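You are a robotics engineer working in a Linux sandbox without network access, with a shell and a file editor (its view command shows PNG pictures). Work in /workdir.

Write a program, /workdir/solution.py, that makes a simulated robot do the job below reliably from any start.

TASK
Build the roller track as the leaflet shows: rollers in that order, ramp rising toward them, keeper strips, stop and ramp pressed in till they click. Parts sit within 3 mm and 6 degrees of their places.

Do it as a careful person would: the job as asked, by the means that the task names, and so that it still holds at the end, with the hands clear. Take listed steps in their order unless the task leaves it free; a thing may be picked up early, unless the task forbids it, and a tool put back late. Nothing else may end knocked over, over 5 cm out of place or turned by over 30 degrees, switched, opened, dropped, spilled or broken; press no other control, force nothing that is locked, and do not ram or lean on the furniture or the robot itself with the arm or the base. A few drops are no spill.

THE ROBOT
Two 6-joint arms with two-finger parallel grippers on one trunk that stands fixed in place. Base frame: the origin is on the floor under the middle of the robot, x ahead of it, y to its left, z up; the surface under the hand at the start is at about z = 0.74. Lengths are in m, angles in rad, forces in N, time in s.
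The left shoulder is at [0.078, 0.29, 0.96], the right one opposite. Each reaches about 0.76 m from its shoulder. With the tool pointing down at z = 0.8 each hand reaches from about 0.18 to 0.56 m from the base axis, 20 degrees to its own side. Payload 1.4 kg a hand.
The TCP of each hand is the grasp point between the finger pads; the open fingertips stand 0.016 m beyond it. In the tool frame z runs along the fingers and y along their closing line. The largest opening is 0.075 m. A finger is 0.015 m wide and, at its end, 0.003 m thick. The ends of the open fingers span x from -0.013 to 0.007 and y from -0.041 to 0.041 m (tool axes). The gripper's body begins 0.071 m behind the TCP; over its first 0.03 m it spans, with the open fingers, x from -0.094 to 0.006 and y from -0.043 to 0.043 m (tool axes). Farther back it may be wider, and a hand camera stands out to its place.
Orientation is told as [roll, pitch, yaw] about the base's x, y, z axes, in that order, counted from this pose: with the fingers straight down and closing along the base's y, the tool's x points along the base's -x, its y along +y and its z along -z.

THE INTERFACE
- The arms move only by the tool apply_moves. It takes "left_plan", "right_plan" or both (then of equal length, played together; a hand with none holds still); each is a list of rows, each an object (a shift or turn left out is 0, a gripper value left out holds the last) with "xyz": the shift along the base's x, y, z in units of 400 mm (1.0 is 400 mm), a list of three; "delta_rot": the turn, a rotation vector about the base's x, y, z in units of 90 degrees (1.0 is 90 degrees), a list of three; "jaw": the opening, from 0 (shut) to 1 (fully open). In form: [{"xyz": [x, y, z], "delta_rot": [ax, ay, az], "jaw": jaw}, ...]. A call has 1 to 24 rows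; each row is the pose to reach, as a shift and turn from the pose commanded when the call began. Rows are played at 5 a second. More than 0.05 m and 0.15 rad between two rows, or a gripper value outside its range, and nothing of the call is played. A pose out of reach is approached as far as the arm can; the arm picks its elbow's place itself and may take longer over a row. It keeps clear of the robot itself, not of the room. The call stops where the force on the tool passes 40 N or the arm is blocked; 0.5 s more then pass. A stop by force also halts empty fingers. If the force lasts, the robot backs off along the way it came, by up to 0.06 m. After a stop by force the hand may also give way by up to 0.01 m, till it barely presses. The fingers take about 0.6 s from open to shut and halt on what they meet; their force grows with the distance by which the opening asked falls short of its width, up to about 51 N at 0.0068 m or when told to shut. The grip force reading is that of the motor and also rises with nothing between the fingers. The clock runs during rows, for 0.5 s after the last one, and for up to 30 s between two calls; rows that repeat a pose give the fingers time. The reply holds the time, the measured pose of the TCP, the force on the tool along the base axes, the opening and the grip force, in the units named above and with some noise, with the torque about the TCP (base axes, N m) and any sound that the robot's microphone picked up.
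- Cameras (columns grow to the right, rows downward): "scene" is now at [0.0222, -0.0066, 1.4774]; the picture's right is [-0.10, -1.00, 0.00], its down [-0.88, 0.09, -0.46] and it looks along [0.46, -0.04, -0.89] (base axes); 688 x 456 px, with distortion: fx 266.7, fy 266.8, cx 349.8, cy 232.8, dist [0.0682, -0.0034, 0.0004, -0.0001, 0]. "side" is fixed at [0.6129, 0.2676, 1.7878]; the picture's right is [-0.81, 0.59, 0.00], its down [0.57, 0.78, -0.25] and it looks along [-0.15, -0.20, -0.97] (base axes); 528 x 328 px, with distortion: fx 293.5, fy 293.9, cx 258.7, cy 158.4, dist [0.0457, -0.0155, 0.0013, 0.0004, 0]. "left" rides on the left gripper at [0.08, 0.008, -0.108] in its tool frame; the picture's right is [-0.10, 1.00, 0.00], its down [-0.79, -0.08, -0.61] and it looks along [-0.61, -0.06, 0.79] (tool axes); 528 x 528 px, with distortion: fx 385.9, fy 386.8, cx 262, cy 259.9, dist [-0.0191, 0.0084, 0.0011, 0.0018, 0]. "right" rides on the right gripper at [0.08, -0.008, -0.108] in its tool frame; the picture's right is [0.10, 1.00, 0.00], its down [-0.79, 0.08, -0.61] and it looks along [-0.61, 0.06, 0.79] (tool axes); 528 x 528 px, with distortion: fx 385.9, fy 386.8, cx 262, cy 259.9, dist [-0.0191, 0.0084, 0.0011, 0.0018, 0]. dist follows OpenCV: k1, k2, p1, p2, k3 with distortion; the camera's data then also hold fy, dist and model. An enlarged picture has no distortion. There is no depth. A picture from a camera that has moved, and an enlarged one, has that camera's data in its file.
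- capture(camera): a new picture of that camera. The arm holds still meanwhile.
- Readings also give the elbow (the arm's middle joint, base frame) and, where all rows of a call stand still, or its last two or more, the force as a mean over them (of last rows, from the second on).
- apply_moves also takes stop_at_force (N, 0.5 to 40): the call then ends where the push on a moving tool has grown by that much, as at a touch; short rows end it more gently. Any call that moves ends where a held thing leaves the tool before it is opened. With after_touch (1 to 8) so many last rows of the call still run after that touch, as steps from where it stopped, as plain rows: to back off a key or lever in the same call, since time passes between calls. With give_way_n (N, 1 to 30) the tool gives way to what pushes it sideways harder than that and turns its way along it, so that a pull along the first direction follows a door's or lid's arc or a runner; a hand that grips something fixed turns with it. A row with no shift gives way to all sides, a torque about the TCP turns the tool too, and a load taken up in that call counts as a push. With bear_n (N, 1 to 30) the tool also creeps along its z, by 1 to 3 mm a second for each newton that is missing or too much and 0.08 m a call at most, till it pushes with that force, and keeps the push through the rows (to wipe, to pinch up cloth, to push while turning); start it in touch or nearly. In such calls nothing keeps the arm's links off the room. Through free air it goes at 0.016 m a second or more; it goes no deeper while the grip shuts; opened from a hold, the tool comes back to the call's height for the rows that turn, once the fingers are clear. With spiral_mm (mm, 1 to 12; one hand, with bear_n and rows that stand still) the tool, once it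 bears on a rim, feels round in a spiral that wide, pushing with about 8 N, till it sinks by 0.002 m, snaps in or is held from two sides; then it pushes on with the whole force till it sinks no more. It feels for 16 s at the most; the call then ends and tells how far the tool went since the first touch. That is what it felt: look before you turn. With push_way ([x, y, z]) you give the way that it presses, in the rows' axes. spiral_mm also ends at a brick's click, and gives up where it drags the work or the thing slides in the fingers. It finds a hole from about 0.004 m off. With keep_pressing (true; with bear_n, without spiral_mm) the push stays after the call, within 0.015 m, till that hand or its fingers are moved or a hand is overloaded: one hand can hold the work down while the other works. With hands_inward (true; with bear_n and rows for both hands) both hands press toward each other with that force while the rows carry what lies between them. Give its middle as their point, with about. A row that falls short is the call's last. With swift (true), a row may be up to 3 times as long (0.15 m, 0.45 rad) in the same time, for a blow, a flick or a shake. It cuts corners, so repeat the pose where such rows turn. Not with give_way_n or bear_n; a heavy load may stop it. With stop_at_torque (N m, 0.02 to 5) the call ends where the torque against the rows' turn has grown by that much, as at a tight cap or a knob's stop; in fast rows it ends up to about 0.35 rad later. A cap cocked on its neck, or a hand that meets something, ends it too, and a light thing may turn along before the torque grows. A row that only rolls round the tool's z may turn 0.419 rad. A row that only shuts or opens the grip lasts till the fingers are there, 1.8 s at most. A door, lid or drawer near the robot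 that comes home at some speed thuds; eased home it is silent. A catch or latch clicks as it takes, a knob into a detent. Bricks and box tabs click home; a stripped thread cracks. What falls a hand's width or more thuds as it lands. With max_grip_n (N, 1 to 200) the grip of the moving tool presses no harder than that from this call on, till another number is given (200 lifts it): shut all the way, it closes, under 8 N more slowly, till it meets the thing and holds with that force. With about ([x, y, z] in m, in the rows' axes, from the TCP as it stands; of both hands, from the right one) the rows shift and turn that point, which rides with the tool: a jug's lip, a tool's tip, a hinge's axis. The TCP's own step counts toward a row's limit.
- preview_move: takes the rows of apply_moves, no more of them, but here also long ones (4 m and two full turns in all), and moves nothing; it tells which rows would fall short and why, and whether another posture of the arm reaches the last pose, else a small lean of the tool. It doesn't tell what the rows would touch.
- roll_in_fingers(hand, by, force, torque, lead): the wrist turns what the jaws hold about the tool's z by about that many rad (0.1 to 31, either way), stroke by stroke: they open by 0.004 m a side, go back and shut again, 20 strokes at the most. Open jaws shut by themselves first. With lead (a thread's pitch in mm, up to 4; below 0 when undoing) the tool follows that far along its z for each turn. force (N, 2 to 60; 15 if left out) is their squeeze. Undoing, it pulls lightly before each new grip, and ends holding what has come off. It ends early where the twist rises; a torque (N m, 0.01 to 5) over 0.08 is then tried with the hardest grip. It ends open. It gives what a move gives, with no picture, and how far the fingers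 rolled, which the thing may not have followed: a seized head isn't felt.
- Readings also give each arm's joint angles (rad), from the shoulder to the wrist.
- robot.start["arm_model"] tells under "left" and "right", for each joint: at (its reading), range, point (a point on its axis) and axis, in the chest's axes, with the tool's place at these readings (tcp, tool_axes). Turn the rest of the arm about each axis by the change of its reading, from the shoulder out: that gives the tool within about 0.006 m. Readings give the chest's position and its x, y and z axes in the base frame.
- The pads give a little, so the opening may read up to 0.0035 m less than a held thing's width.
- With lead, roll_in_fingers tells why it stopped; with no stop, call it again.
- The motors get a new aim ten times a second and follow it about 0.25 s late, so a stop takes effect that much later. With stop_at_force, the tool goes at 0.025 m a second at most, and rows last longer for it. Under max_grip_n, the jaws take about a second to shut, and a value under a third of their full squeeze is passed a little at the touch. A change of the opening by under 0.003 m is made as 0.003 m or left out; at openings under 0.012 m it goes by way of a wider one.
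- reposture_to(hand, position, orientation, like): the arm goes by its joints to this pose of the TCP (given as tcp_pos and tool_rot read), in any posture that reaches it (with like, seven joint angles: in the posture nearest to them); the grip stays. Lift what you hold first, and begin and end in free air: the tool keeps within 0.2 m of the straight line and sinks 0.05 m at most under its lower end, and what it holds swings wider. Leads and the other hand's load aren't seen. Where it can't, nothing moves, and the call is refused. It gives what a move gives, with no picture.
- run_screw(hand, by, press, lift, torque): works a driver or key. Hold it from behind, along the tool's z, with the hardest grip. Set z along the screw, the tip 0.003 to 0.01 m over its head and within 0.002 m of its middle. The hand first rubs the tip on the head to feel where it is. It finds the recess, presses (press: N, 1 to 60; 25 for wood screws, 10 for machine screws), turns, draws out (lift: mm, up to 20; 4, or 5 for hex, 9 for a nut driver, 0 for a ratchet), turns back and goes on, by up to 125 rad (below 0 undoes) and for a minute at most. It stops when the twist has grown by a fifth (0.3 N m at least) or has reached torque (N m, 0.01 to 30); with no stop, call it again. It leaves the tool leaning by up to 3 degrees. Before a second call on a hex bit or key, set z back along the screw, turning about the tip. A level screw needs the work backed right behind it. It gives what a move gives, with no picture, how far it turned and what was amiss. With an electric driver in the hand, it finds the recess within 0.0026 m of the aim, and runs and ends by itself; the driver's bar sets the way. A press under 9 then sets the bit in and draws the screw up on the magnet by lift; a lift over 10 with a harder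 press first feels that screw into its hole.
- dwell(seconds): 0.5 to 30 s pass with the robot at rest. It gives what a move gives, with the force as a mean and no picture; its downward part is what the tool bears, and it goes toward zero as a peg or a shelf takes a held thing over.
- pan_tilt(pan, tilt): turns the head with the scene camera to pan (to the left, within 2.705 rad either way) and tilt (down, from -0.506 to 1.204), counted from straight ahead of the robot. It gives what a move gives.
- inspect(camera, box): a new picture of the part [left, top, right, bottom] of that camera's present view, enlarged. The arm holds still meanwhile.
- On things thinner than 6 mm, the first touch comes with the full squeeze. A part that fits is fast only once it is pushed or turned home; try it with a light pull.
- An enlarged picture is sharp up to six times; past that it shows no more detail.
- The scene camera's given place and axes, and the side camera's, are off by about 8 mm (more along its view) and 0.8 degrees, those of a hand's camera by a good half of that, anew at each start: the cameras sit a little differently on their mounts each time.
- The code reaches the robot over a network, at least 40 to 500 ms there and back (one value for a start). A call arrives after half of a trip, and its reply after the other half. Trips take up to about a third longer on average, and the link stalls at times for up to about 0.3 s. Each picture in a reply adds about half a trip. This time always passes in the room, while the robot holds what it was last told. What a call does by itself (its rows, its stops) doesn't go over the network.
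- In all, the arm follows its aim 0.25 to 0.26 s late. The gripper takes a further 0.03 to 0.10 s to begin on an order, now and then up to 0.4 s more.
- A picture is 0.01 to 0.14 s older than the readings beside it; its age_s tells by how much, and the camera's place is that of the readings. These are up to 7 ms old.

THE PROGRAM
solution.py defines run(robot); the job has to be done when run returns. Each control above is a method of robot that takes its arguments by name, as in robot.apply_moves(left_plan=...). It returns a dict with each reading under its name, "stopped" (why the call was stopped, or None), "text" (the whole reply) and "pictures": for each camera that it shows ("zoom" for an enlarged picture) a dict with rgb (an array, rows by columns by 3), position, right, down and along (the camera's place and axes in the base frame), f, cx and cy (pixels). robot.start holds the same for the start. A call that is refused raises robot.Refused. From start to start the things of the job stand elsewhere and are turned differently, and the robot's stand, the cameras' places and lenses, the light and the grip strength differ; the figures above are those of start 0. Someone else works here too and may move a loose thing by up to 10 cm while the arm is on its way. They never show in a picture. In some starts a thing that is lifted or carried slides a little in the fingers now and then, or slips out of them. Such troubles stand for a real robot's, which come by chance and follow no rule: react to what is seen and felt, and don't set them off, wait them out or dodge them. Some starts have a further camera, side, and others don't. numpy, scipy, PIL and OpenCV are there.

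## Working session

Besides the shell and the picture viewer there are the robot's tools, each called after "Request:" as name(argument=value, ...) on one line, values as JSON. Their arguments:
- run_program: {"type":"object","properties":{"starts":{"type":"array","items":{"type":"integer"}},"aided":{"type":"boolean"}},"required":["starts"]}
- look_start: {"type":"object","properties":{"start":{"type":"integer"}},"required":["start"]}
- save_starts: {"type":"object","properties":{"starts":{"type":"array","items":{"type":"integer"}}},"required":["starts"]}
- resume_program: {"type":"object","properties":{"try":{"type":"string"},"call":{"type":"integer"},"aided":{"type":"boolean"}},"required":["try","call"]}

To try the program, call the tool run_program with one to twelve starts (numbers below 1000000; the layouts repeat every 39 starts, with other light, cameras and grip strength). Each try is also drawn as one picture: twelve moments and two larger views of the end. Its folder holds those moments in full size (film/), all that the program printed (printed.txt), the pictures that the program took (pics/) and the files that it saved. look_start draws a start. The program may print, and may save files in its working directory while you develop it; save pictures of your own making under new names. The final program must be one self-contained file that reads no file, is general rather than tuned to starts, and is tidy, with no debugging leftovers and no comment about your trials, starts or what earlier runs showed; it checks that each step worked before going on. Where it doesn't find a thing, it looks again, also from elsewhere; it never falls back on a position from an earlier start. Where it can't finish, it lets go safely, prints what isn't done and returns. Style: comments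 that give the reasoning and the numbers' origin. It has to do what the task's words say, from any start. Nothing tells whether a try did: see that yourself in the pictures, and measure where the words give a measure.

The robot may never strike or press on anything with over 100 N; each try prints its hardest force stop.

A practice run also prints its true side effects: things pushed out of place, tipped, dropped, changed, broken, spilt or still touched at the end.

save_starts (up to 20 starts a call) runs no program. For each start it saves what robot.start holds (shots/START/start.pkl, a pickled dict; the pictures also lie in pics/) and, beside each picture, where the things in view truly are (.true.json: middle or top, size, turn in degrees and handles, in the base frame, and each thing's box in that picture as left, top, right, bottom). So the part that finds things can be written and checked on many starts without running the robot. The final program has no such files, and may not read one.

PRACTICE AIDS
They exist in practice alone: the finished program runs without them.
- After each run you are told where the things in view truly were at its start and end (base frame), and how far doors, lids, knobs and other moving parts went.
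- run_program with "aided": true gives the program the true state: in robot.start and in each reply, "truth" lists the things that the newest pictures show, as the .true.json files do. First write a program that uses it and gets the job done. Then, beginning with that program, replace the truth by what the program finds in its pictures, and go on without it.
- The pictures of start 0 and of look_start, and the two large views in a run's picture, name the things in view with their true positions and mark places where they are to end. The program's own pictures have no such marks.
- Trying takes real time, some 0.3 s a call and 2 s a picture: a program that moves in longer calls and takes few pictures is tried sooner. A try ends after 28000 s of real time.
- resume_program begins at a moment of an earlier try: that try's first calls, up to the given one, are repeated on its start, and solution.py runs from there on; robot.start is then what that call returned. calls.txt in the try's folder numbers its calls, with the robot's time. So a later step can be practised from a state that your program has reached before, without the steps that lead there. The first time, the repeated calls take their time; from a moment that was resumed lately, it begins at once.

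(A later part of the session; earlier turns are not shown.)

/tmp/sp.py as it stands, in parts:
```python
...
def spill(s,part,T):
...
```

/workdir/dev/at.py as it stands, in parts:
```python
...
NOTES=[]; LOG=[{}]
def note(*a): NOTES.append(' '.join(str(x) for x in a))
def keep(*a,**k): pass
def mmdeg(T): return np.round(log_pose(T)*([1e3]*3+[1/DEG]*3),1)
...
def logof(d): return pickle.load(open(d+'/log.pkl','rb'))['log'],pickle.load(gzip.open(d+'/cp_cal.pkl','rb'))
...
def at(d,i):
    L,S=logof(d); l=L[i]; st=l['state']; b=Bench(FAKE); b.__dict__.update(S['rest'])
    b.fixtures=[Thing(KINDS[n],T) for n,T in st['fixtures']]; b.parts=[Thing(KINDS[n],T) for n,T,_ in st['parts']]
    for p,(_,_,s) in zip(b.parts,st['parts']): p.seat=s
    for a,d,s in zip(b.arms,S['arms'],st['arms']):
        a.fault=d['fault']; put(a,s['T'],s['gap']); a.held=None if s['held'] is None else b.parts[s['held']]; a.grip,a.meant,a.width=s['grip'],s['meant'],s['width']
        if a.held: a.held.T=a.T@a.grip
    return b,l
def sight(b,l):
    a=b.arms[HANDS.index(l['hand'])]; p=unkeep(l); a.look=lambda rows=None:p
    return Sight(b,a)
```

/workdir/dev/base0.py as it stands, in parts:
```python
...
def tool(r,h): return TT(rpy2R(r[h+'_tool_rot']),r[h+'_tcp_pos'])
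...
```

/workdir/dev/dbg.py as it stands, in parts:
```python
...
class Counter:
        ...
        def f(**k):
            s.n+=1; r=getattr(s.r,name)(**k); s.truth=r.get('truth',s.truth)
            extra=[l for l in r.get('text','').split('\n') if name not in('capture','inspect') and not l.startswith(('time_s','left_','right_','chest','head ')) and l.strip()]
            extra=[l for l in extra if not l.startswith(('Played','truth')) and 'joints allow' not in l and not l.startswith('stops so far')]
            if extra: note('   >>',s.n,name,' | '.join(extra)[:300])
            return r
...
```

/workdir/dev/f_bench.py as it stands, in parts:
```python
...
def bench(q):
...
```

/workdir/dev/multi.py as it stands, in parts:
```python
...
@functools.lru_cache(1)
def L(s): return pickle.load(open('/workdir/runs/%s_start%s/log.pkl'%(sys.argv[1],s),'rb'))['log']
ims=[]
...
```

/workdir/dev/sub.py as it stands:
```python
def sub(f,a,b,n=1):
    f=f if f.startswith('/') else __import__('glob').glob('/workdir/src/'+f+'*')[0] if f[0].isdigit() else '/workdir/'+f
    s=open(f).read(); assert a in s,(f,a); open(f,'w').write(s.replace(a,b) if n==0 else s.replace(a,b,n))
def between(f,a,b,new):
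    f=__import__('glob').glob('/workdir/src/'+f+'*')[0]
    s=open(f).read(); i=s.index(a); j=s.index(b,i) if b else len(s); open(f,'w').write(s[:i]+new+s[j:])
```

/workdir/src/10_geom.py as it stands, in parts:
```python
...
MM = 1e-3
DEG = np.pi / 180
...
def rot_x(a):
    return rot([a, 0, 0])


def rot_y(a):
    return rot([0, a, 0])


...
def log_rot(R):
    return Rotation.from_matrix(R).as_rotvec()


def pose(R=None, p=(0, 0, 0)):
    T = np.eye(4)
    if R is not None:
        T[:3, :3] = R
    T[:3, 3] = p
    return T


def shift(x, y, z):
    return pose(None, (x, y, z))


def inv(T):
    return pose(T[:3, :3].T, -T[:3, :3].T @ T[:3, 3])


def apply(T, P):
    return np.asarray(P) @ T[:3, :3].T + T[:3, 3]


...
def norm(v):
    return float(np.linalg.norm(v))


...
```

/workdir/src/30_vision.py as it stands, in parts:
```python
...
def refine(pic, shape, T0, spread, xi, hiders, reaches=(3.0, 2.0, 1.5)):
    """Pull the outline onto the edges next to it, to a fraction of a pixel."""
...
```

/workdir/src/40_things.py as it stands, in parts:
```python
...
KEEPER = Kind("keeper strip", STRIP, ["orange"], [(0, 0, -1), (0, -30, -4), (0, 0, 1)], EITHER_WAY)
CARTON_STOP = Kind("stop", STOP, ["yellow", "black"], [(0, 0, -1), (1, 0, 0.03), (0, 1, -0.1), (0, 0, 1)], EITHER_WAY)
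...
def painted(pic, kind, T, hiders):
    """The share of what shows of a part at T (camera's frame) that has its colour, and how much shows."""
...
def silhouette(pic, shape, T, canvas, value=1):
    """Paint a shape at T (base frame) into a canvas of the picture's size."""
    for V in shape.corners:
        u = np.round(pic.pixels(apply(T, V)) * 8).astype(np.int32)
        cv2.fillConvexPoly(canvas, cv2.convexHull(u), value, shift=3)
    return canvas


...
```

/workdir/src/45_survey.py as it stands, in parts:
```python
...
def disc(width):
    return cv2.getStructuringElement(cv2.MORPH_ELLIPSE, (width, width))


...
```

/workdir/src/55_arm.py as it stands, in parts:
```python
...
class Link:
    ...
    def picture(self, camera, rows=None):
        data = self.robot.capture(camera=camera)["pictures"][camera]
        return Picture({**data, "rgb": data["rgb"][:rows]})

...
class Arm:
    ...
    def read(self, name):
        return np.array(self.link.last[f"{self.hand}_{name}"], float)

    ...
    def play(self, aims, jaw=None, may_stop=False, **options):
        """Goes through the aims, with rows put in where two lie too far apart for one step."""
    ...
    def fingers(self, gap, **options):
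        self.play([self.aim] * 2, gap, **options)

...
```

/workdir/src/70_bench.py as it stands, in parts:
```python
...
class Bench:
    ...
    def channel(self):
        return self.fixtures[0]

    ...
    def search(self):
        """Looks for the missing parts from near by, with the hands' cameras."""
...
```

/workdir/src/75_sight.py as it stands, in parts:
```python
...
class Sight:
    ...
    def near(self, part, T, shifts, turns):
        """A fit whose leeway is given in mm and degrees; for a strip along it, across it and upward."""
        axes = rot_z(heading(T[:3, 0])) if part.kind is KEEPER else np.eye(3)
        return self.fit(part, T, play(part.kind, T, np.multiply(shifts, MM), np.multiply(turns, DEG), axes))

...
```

View /tmp/m.png

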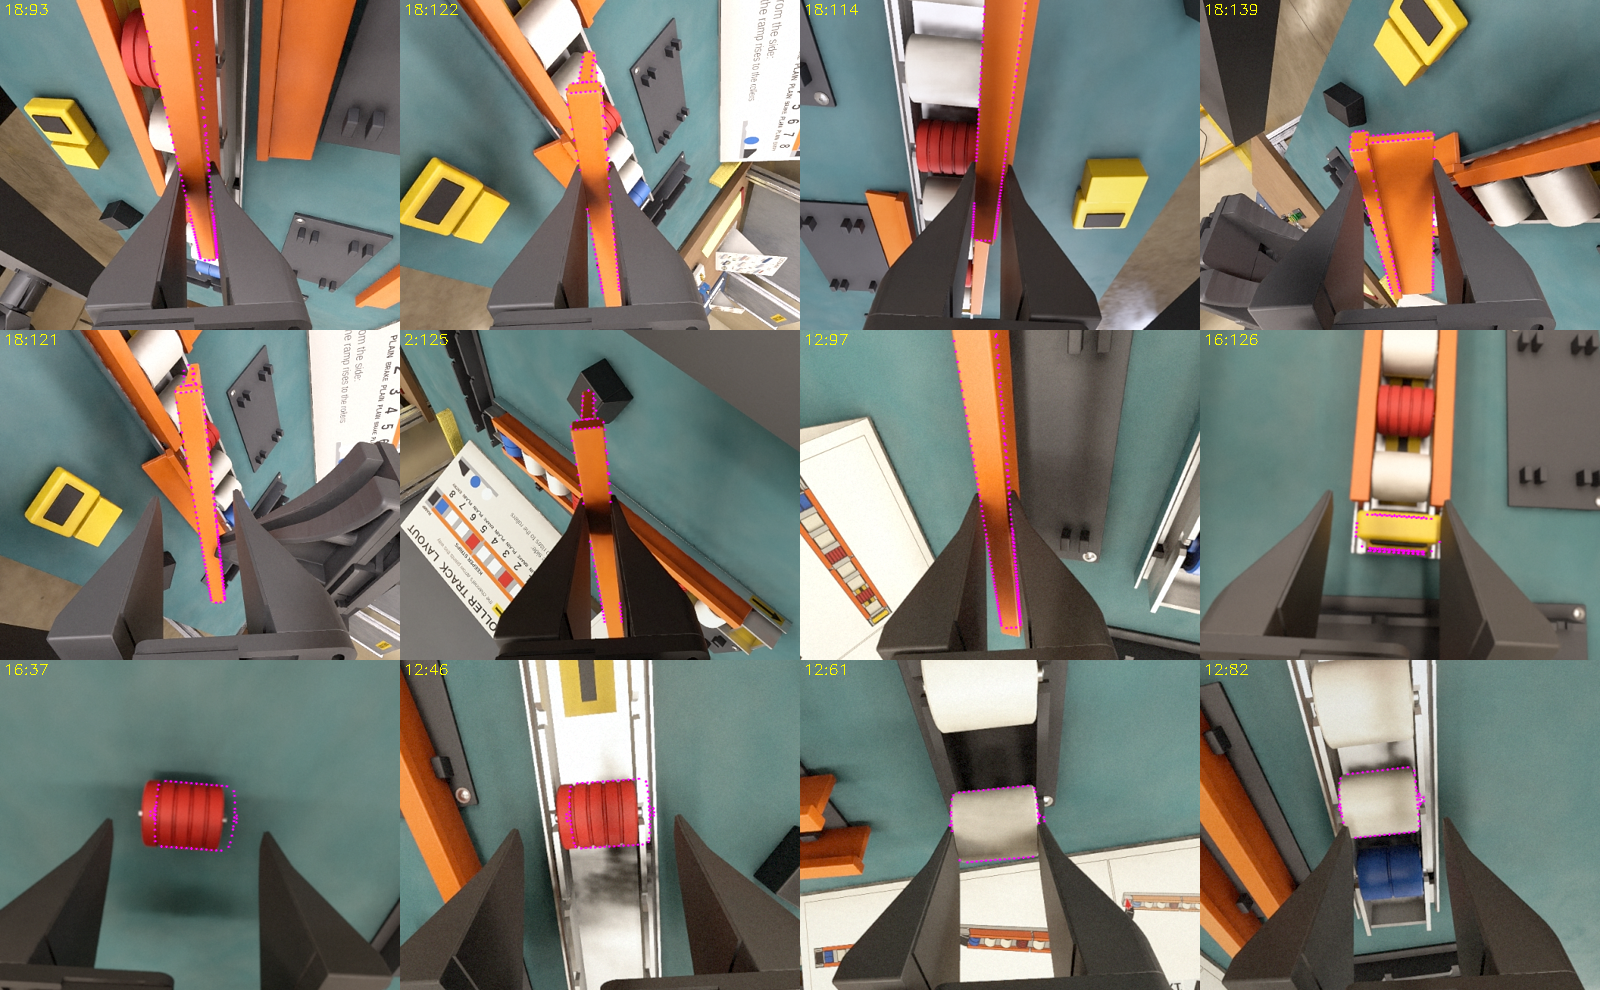

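```bash
cd /workdir; python3 - <<'E'
import re,glob
for d in sorted(glob.glob('runs/030_start*'))+glob.glob('runs/028_start[01]'):
    L=open(d+'/notes.txt').read().split('\n'); out=[]
    for i,l in enumerate(L):
        if l.startswith(('pick keeper','to ')): last=l
        if l.startswith(' gap') and 'of 13.2' in l:
            g=[l.split()[1]]; j=i+1
            while not L[j].startswith(('inserted','TROUBLE',' gap')):
                if L[j].startswith(' held'): g.append(L[j].split()[3])
                j+=1
            out.append(('T' if last[0]=='t' else 'P')+last.split('lean')[-1]+':'+g[0]+'>'+g[-1])
    print(d[5:],' '.join(out))
E
```

```text
030_start12 P10:12.2>12.2 P10:12.5>12.2 P20:13.4>12.2 T0:12.2>12.2
030_start16 P0:12.0>12.0 T0:12.0>12.0 T0:12.3>12.1 P0:12.1>12.1 T0:12.1>12.1
030_start18 T0:12.1>12.0 T0:12.0>12.0 P20:13.5>13.5 T0:12.0>12.0 P20:13.6>13.5 T0:12.5>12.2 T0:12.0>12.0
030_start2 P0:12.4>12.1 P10:12.2>12.1 T0:12.0>12.0 P0:12.0>12.0 P0:12.1>12.1 T0:12.1>12.0
030_start22 P0:12.2>12.2 T0:12.2>12.2 T0:12.5>12.2 T0:12.5>12.2
030_start24 P10:13.4>13.0 T0:12.0>12.0 T0:12.2>12.2 P0:12.0>12.0 T0:12.8>12.0 P0:12.0>12.0 T0:12.0>12.0
030_start36 
030_start7 P20:13.3>13.2
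030_start8 P0:12.0>12.0 P0:12.2>12.0 T0:12.0>12.0 T0:12.2>12.0
030_start9 
028_start1 P10:12.5>12.2 P10:12.5>12.2 P20:13.4>13.4 T0:11.8>11.8 T0:12.2>11.8 T0:0.0>0.0 T0:12.2>12.2
028_start0 P0:11.9>11.9 P0:12.2>12.2 T0:12.2>12.2 T0:12.2>11.9 T0:12.2>12.2
```

```bash
cd /workdir; cat dev/sub.py; python3 - <<'E'
exec(open('/workdir/dev/sub.py').read())
between('75','    def fit(self, part, T, spread):','    def near(self','''    def spill(self, part, T):
        """The share of the part's colour round it that it leaves unexplained; that shows up a fit on the wrong edges."""
        paint = part.kind.paints[0]
        if paint in ("white", "black"):  # too much else has these
            return 0.0
        own, others = np.zeros((2, *self.pic.rgb.shape[:2]), np.uint8)
        for t in self.bench.things:
            if t is not part and paint in t.kind.paints:
                silhouette(self.pic, t.shape, t.T, others)
        far = cv2.distanceTransform(1 - silhouette(self.pic, part.shape, T, own), cv2.DIST_L2, 3)
        far = far[self.pic.paint(paint) & (cv2.dilate(others, disc(13)) == 0) & (far < 25)]
        return (far > 3.5).sum() / max(len(far), 1)  # px; blur spreads colour that far

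    def fit(self, part, T, spread):
        """The part's pose near T, and how well that explains the picture."""
        pic, hiders, best = self.pic, self.hiders(part), (T, -1.0)
        for xi in search(pic, part.shape, inv(pic.at) @ T, spread, hiders, 4):
            fit = refine(pic, part.shape, inv(pic.at) @ T, spread, xi, hiders)
            # From near by the edges tell more than the colour, which the hand's shadow changes.
            score = fit.share * (0.3 + 0.7 * painted(pic, part.kind, fit.T, hiders)[0]) - 0.002 * fit.strain
            score = score * min(1.0, fit.seen / 150) - self.spill(part, pic.at @ fit.T)
            best = max(best, (pic.at @ fit.T, score), key=lambda f: f[1])
        return best

''')
between('75','    def held(self):','    def channel(self','''    def in_fingers(self, grip, shifts, turns, roll):
        """A fit of the held part whose leeway is given in mm and degrees, in the tool's axes."""
        part, T, pivot = self.arm.held, self.tool @ grip, apply(self.tool, [0, 0, 0.01])
        spread = play(part.kind, T, np.multiply(shifts, MM), np.multiply(turns, DEG), self.tool[:3, :3], pivot)
        return self.fit(part, T, np.c_[spread, play(part.kind, T, 0, roll * DEG, T[:3, :3], pivot)[:, 3]])

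    def held(self):
        """Measures how the part sits in the fingers. It can slide and swing between the pads; only a strip
        can also roll out of their plane."""
        arm, part, pad = self.arm, self.arm.held, shift(0, 0, 0.01)
        slid = arm.grip @ inv(arm.meant)
        grips = [pose(rot_y(log_rot(slid[:3, :3])[1]), slid[:3, 3] * [1, 0, 1]) @ arm.meant]
        roll = 4 * (part.kind is KEEPER and abs(grips[0][1, 1]) < 0.7)  # held by its edges
        if part.kind is KEEPER and not roll and arm.gap > arm.width - 0.0005:  # flat, the pads would give 1 mm
            head = shift(0, 0, 0.035)
            grips, roll = [grips[0] @ head @ pose(rot_x(a * DEG)) @ inv(head) for a in (-10, 10)], 3
        # Each guess with its leeway, and the lead that it needs over the plainest one.
        guesses = [(grip, shifts, turns, lead) for shifts, turns, lead in (((1.5, 0.15, 1), (0.2, 2, 0.2), 0), ((8, 0.2, 4), (0.3, 10, 0.3), 0.04))
                   for grip in grips]
        guesses += [(pad @ pose(rot_y(a * DEG)) @ inv(pad) @ grips[0], (3, 0.2, 3), (0.3, 4, 0.3), 0.06)
                    for a in (-10, 10, -20, 20) if part.kind is CARTON_STOP]
        T, score = None, 0.3
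        for grip, shifts, turns, lead in guesses + [(arm.grip, (4, 2, 4), (10, 8, 8), 0.08)]:
            if lead < 0.05 or score < 0.65:
                seen, merit = self.in_fingers(grip, shifts, turns, roll)
                if merit - lead > score:
                    T, score = seen, merit - lead
        note(" held", "%.2f" % score, "gap %.1f" % (arm.gap * 1e3), T is not None and mmdeg(inv(pad) @ inv(self.tool) @ T @ inv(arm.grip) @ pad))
        keep("held", self.pic, self.arm, items=[(part.kind.name, T if T is not None else self.tool @ arm.grip)])
        if T is not None:
            arm.grip = inv(self.tool) @ T
        part.T = self.tool @ arm.grip
        return T is not None

''')
E
cat > dev/t_held.py <<'E'
# t_held.py run starts: replay the in-hand fits in sequence; print where they differ from the logged ones
exec(open('/workdir/dev/at.py').read())
import time
for st in sys.argv[2:]:
    d='runs/%s_start%s'%(sys.argv[1],st); L=logof(d)[0]; last={}; t0=time.time(); n=0; out=[]
    for i,l in enumerate(L):
        if l['tag']!='held' or 'roller' in l['items'][0][0]: continue
        b,_=at(d,i); s=sight(b,l); a=s.arm; key=(a.hand,a.meant.tobytes())
        if key in last: a.grip=last[key]
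        ok=s.held(); last[key]=a.grip; n+=1; old=inv(s.tool)@l['items'][0][1]; v=mmdeg(inv(old)@a.grip)
        if not ok or norm(v[:3])>2.5 or norm(v[3:])>2.5: out.append('%s:%d %s %s g%.1f %s tot%s'%(st,i,a.held.kind.name[:4],NOTES[-1].split()[1],a.gap*1e3,v,mmdeg(inv(a.meant)@a.grip)[3:]))
    print('\n'.join(out).replace('  ',' ').replace('  ',' ')); print(st,'%.2f s each'%((time.time()-t0)/max(n,1)))
E
python3 dev/t_held.py 030 2 7 12 18 24 > /tmp/a.txt & python3 dev/t_held.py 030 8 16 22 > /tmp/b.txt; wait; cat /tmp/a.txt /tmp/b.txt
```

```text
def sub(f,a,b,n=1):
    f=f if f.startswith('/') else __import__('glob').glob('/workdir/src/'+f+'*')[0] if f[0].isdigit() else '/workdir/'+f
    s=open(f).read(); assert a in s,(f,a); open(f,'w').write(s.replace(a,b) if n==0 else s.replace(a,b,n))
def between(f,a,b,new):
    f=__import__('glob').glob('/workdir/src/'+f+'*')[0]
    s=open(f).read(); i=s.index(a); j=s.index(b,i) if b else len(s); open(f,'w').write(s[:i]+new+s[j:])
2:121 keep 0.76 g37.1 [16.5 -0.2 0.2 0.7 -0.8 -5.8] tot[ 0.4 -2.4 -0. ]
2:122 keep 0.74 g37.0 [17.2 0.9 0.4 0.7 -0.7 -5.3] tot[ 0.5 -1.5 -0.3]
2:136 stop 0.63 g49.3 [ 3.9 0. 0.5 0.1 -3.8 -0. ] tot[ -0. -15.9 -0.3]
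2:137 stop 0.62 g49.3 [-16.5 0.2 -7. -0.2 14.8 -0.1] tot[-0.2 -3.8 -0.3]
2:138 stop 0.59 g49.3 [-17.3 0.6 -1.2 -0.4 15.3 -0.2] tot[-0.4 0.4 -0.4]
2:139 stop 0.60 g49.3 [-21.8 -0.1 -0.4 -0. 21.5 0. ] tot[ 0.1 0.6 -0.1]
2:140 stop 0.56 g49.2 [-21.8 0.7 0.3 -0.4 21.6 -0.2] tot[-0.2 0.4 -0.5]
2:141 stop 0.54 g49.2 [-17.6 -0.4 14.2 -0.2 16.4 0.2] tot[-0.2 0.8 -0.1]
2:142 stop 0.66 g49.2 [-16.7 -0.1 12. -0. 14.9 -0.1] tot[ 0. 1.8 -0.3]
2 0.33 s each
7:66 keep 0.79 g13.3 [ 1.9 11.2 3.4 19.1 -3.2 0.9] tot[19.2 -0.9 0.2]
7:67 keep 0.78 g13.2 [ 1.9 10.9 2. 18.7 -3. 0.8] tot[18.8 -2. 0.4]
7 0.28 s each
12:97 keep 0.83 g13.4 [ 2. 9.6 0.7 16.3 -3.3 0.9] tot[16.4 0. 0.1]
12:98 keep 0.61 g13.4 [ 0.9 9.7 0.8 16.3 -1.5 0.4] tot[16.3 -0.3 0.3]
12:99 keep 0.66 g13.4 [ 0.6 9.4 0.6 15.8 -0.9 0.2] tot[15.8 -0.4 0.4]
12:100 keep 0.69 g13.1 [ 1.4 7.8 0.1 13.3 -2.1 0.5] tot[13.4 0.5 0.4]
12:139 stop 0.66 g20.2 [ 2.7 -0.3 0.6 0.4 -1.3 -0.1] tot[-1.3 -2. -0.1]
12:148 ramp 0.61 g28.5 [ 1.3 2. 2.6 0.5 -0.9 1.2] tot[ 4.2 -1.1 1.1]
12 0.28 s each
18:93 keep 0.63 g13.5 [-1.9 10.9 1.8 18.7 -2.1 0.7] tot[18.8 -1.3 0.4]
18:94 keep 0.70 g13.5 [-5.6 10.3 -0.8 18.1 0.1 -0.1] tot[18.1 -0.2 -0. ]
18:113 keep 0.89 g13.6 [ 2.8 -11. 5.9 -17.2 -0.8 -0.1] tot[-17.2 2.5 0.4]
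18:114 keep 0.64 g13.6 [ 3.6 -9.8 6.2 -15.8 -0.7 -0. ] tot[-15.7 4.2 0.7]
18:115 keep 0.66 g13.5 [ 5.2 -9.3 4.9 -14.8 0.3 0.1] tot[-14.7 5.2 0.8]
18:120 keep 0.67 g7.0 [-0.9 1.1 -0.1 9.8 -0.6 1.4] tot[15.4 0. 0.3]
18:148 stop 0.63 g49.5 [ 20.2 -2.7 -16.5 -2.5 -10.3 -0.9] tot[-2.4 -1.7 -0.9]
18:149 stop 0.54 g49.5 [ 26.9 -0.3 -13.3 -0.1 -18. -0.2] tot[ 0. -11.5 -0.5]
18:150 stop 0.57 g49.5 [ 2.6 -0.4 -12. -0.2 1.2 -0.1] tot[-0. 12.3 -0.4]
18:151 stop 0.61 g49.4 [ 2.3 -0.4 -11.2 -0.1 1.2 -0. ] tot[ 0. 12.3 -0.3]
18:152 stop 0.60 g49.4 [-24.1 0. -8.6 0.2 20.9 0.3] tot[ 0.2 12.5 -0.2]
18:153 stop 0.54 g49.4 [ 7.1 -0.1 -7.2 -0.1 -4.9 -0.1] tot[ -0.1 -15.2 -0.4]
18:154 stop 0.64 g49.4 [ 9.3 -0. -10.5 -0. -7. -0. ] tot[ 0. -14. -0.4]
18:155 stop 0.65 g49.3 [ 5.4 -0.1 -7.3 -0. -3.3 -0. ] tot[ 0. -13.7 -0.3]
18:156 stop 0.67 g49.3 [ 6.1 0. -5.7 0. -4.1 0. ] tot[ 0. -14.4 -0.3]
18 0.33 s each
24:73 keep 0.85 g13.4 [-2.9 9.6 -0.3 16.4 3.9 -1. ] tot[16.4 -1.9 0.2]
24:74 keep 0.73 g13.4 [-2.5 10.3 0.5 17.7 3.8 -1. ] tot[17.7 -0.5 -0.1]
24:75 keep 0.77 g13.2 [-0.9 10.2 3.6 15.7 3. -0.8] tot[15.6 -1.6 0. ]
24:76 keep 0.74 g13.2 [-0.3 10. 2.8 15.6 1.9 -0.6] tot[15.5 -1.7 0. ]
24:77 keep 0.75 g13.2 [-0.4 9.7 3.3 14.9 2.5 -0.7] tot[14.8 -1.8 -0. ]
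24:78 keep 0.73 g13.0 [ 1.4 5.5 1.2 8.1 -0.8 0.1] tot[ 8. -5.3 0.4]
24:110 keep 0.70 g6.9 [ 9.5 -0.9 0.2 -5.3 -0.1 -0.2] tot[-7.6 0. -0. ]
24:111 keep 0.73 g6.9 [11.6 0.4 -0.2 0. -0.1 -0.3] tot[-3.3 0. -0.2]
24:143 stop 0.61 g20.2 [-0. 4. 2.2 2.2 0.1 -0. ] tot[ 4.7 -0.2 -0.1]
24 0.25 s each
8:69 keep 0.75 g37.0 [-12.5 1. -0. 5.3 0. 0.2] tot[ 6.6 -1.3 -0.5]
8:93 stop 0.63 g20.4 [-3.2 -2.8 -2. -0.7 2.4 -0.2] tot[ 1.6 -0.2 0.3]
8:94 stop 0.63 g20.4 [ 5.8 -5.1 -8.4 -11.9 -6.5 0.4] tot[-6.8 -6.2 0.2]
8:95 stop 0.53 g20.4 [-0.4 1.8 -5.8 -5.4 -0.3 -0.5] tot[-5.4 -3.1 0. ]
8:96 stop 0.62 g20.2 [ 6. -1.1 -6.3 -11.3 -6.5 0.4] tot[-8.7 -6.3 0.5]
8:97 stop 0.50 g20.2 [-1. -0.4 -7.2 -9.9 -0.2 -0.4] tot[-8.2 0.3 -0.1]
8 0.26 s each
16:83 keep 0.35 g7.2 [ 2.5 1.8 1.3 3.4 -3.1 4.1] tot[22.7 7. -7.1]
16:84 keep 0.72 g7.2 [ 3.9 2.9 0.8 5.6 -0.7 1.4] tot[35.4 -1.1 0.7]
16:123 stop 0.58 g49.2 [ 9.7 -0.4 3.5 0.1 -12.9 0.2] tot[ 0.1 -15.2 0.2]
16:124 stop 0.65 g49.2 [-0.4 -0.1 9.6 -0.2 -0.4 0. ] tot[-0.2 -2.1 0.2]
16 0.29 s each
22:84 keep 0.65 g7.0 [ 7.7 -0.5 -0.2 0.5 -0.2 0.4] tot[ 5.4 -0.4 -1. ]
22 0.23 s each
```

```bash
cd /workdir; ls; wc -l src/*
```

```text
dev
pics
runs
shots
solution.py
src
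start0
   112 src/10_geom.py
    88 src/15_arm.py
   101 src/20_shape.py
   133 src/25_parts.py
   255 src/30_vision.py
   145 src/40_things.py
   277 src/45_survey.py
    93 src/50_terrain.py
   253 src/55_arm.py
    97 src/60_calibration.py
   106 src/62_grasps.py
   281 src/65_plan.py
   200 src/70_bench.py
   149 src/75_sight.py
   295 src/80_work.py
   149 src/90_job.py
  2734 total
```

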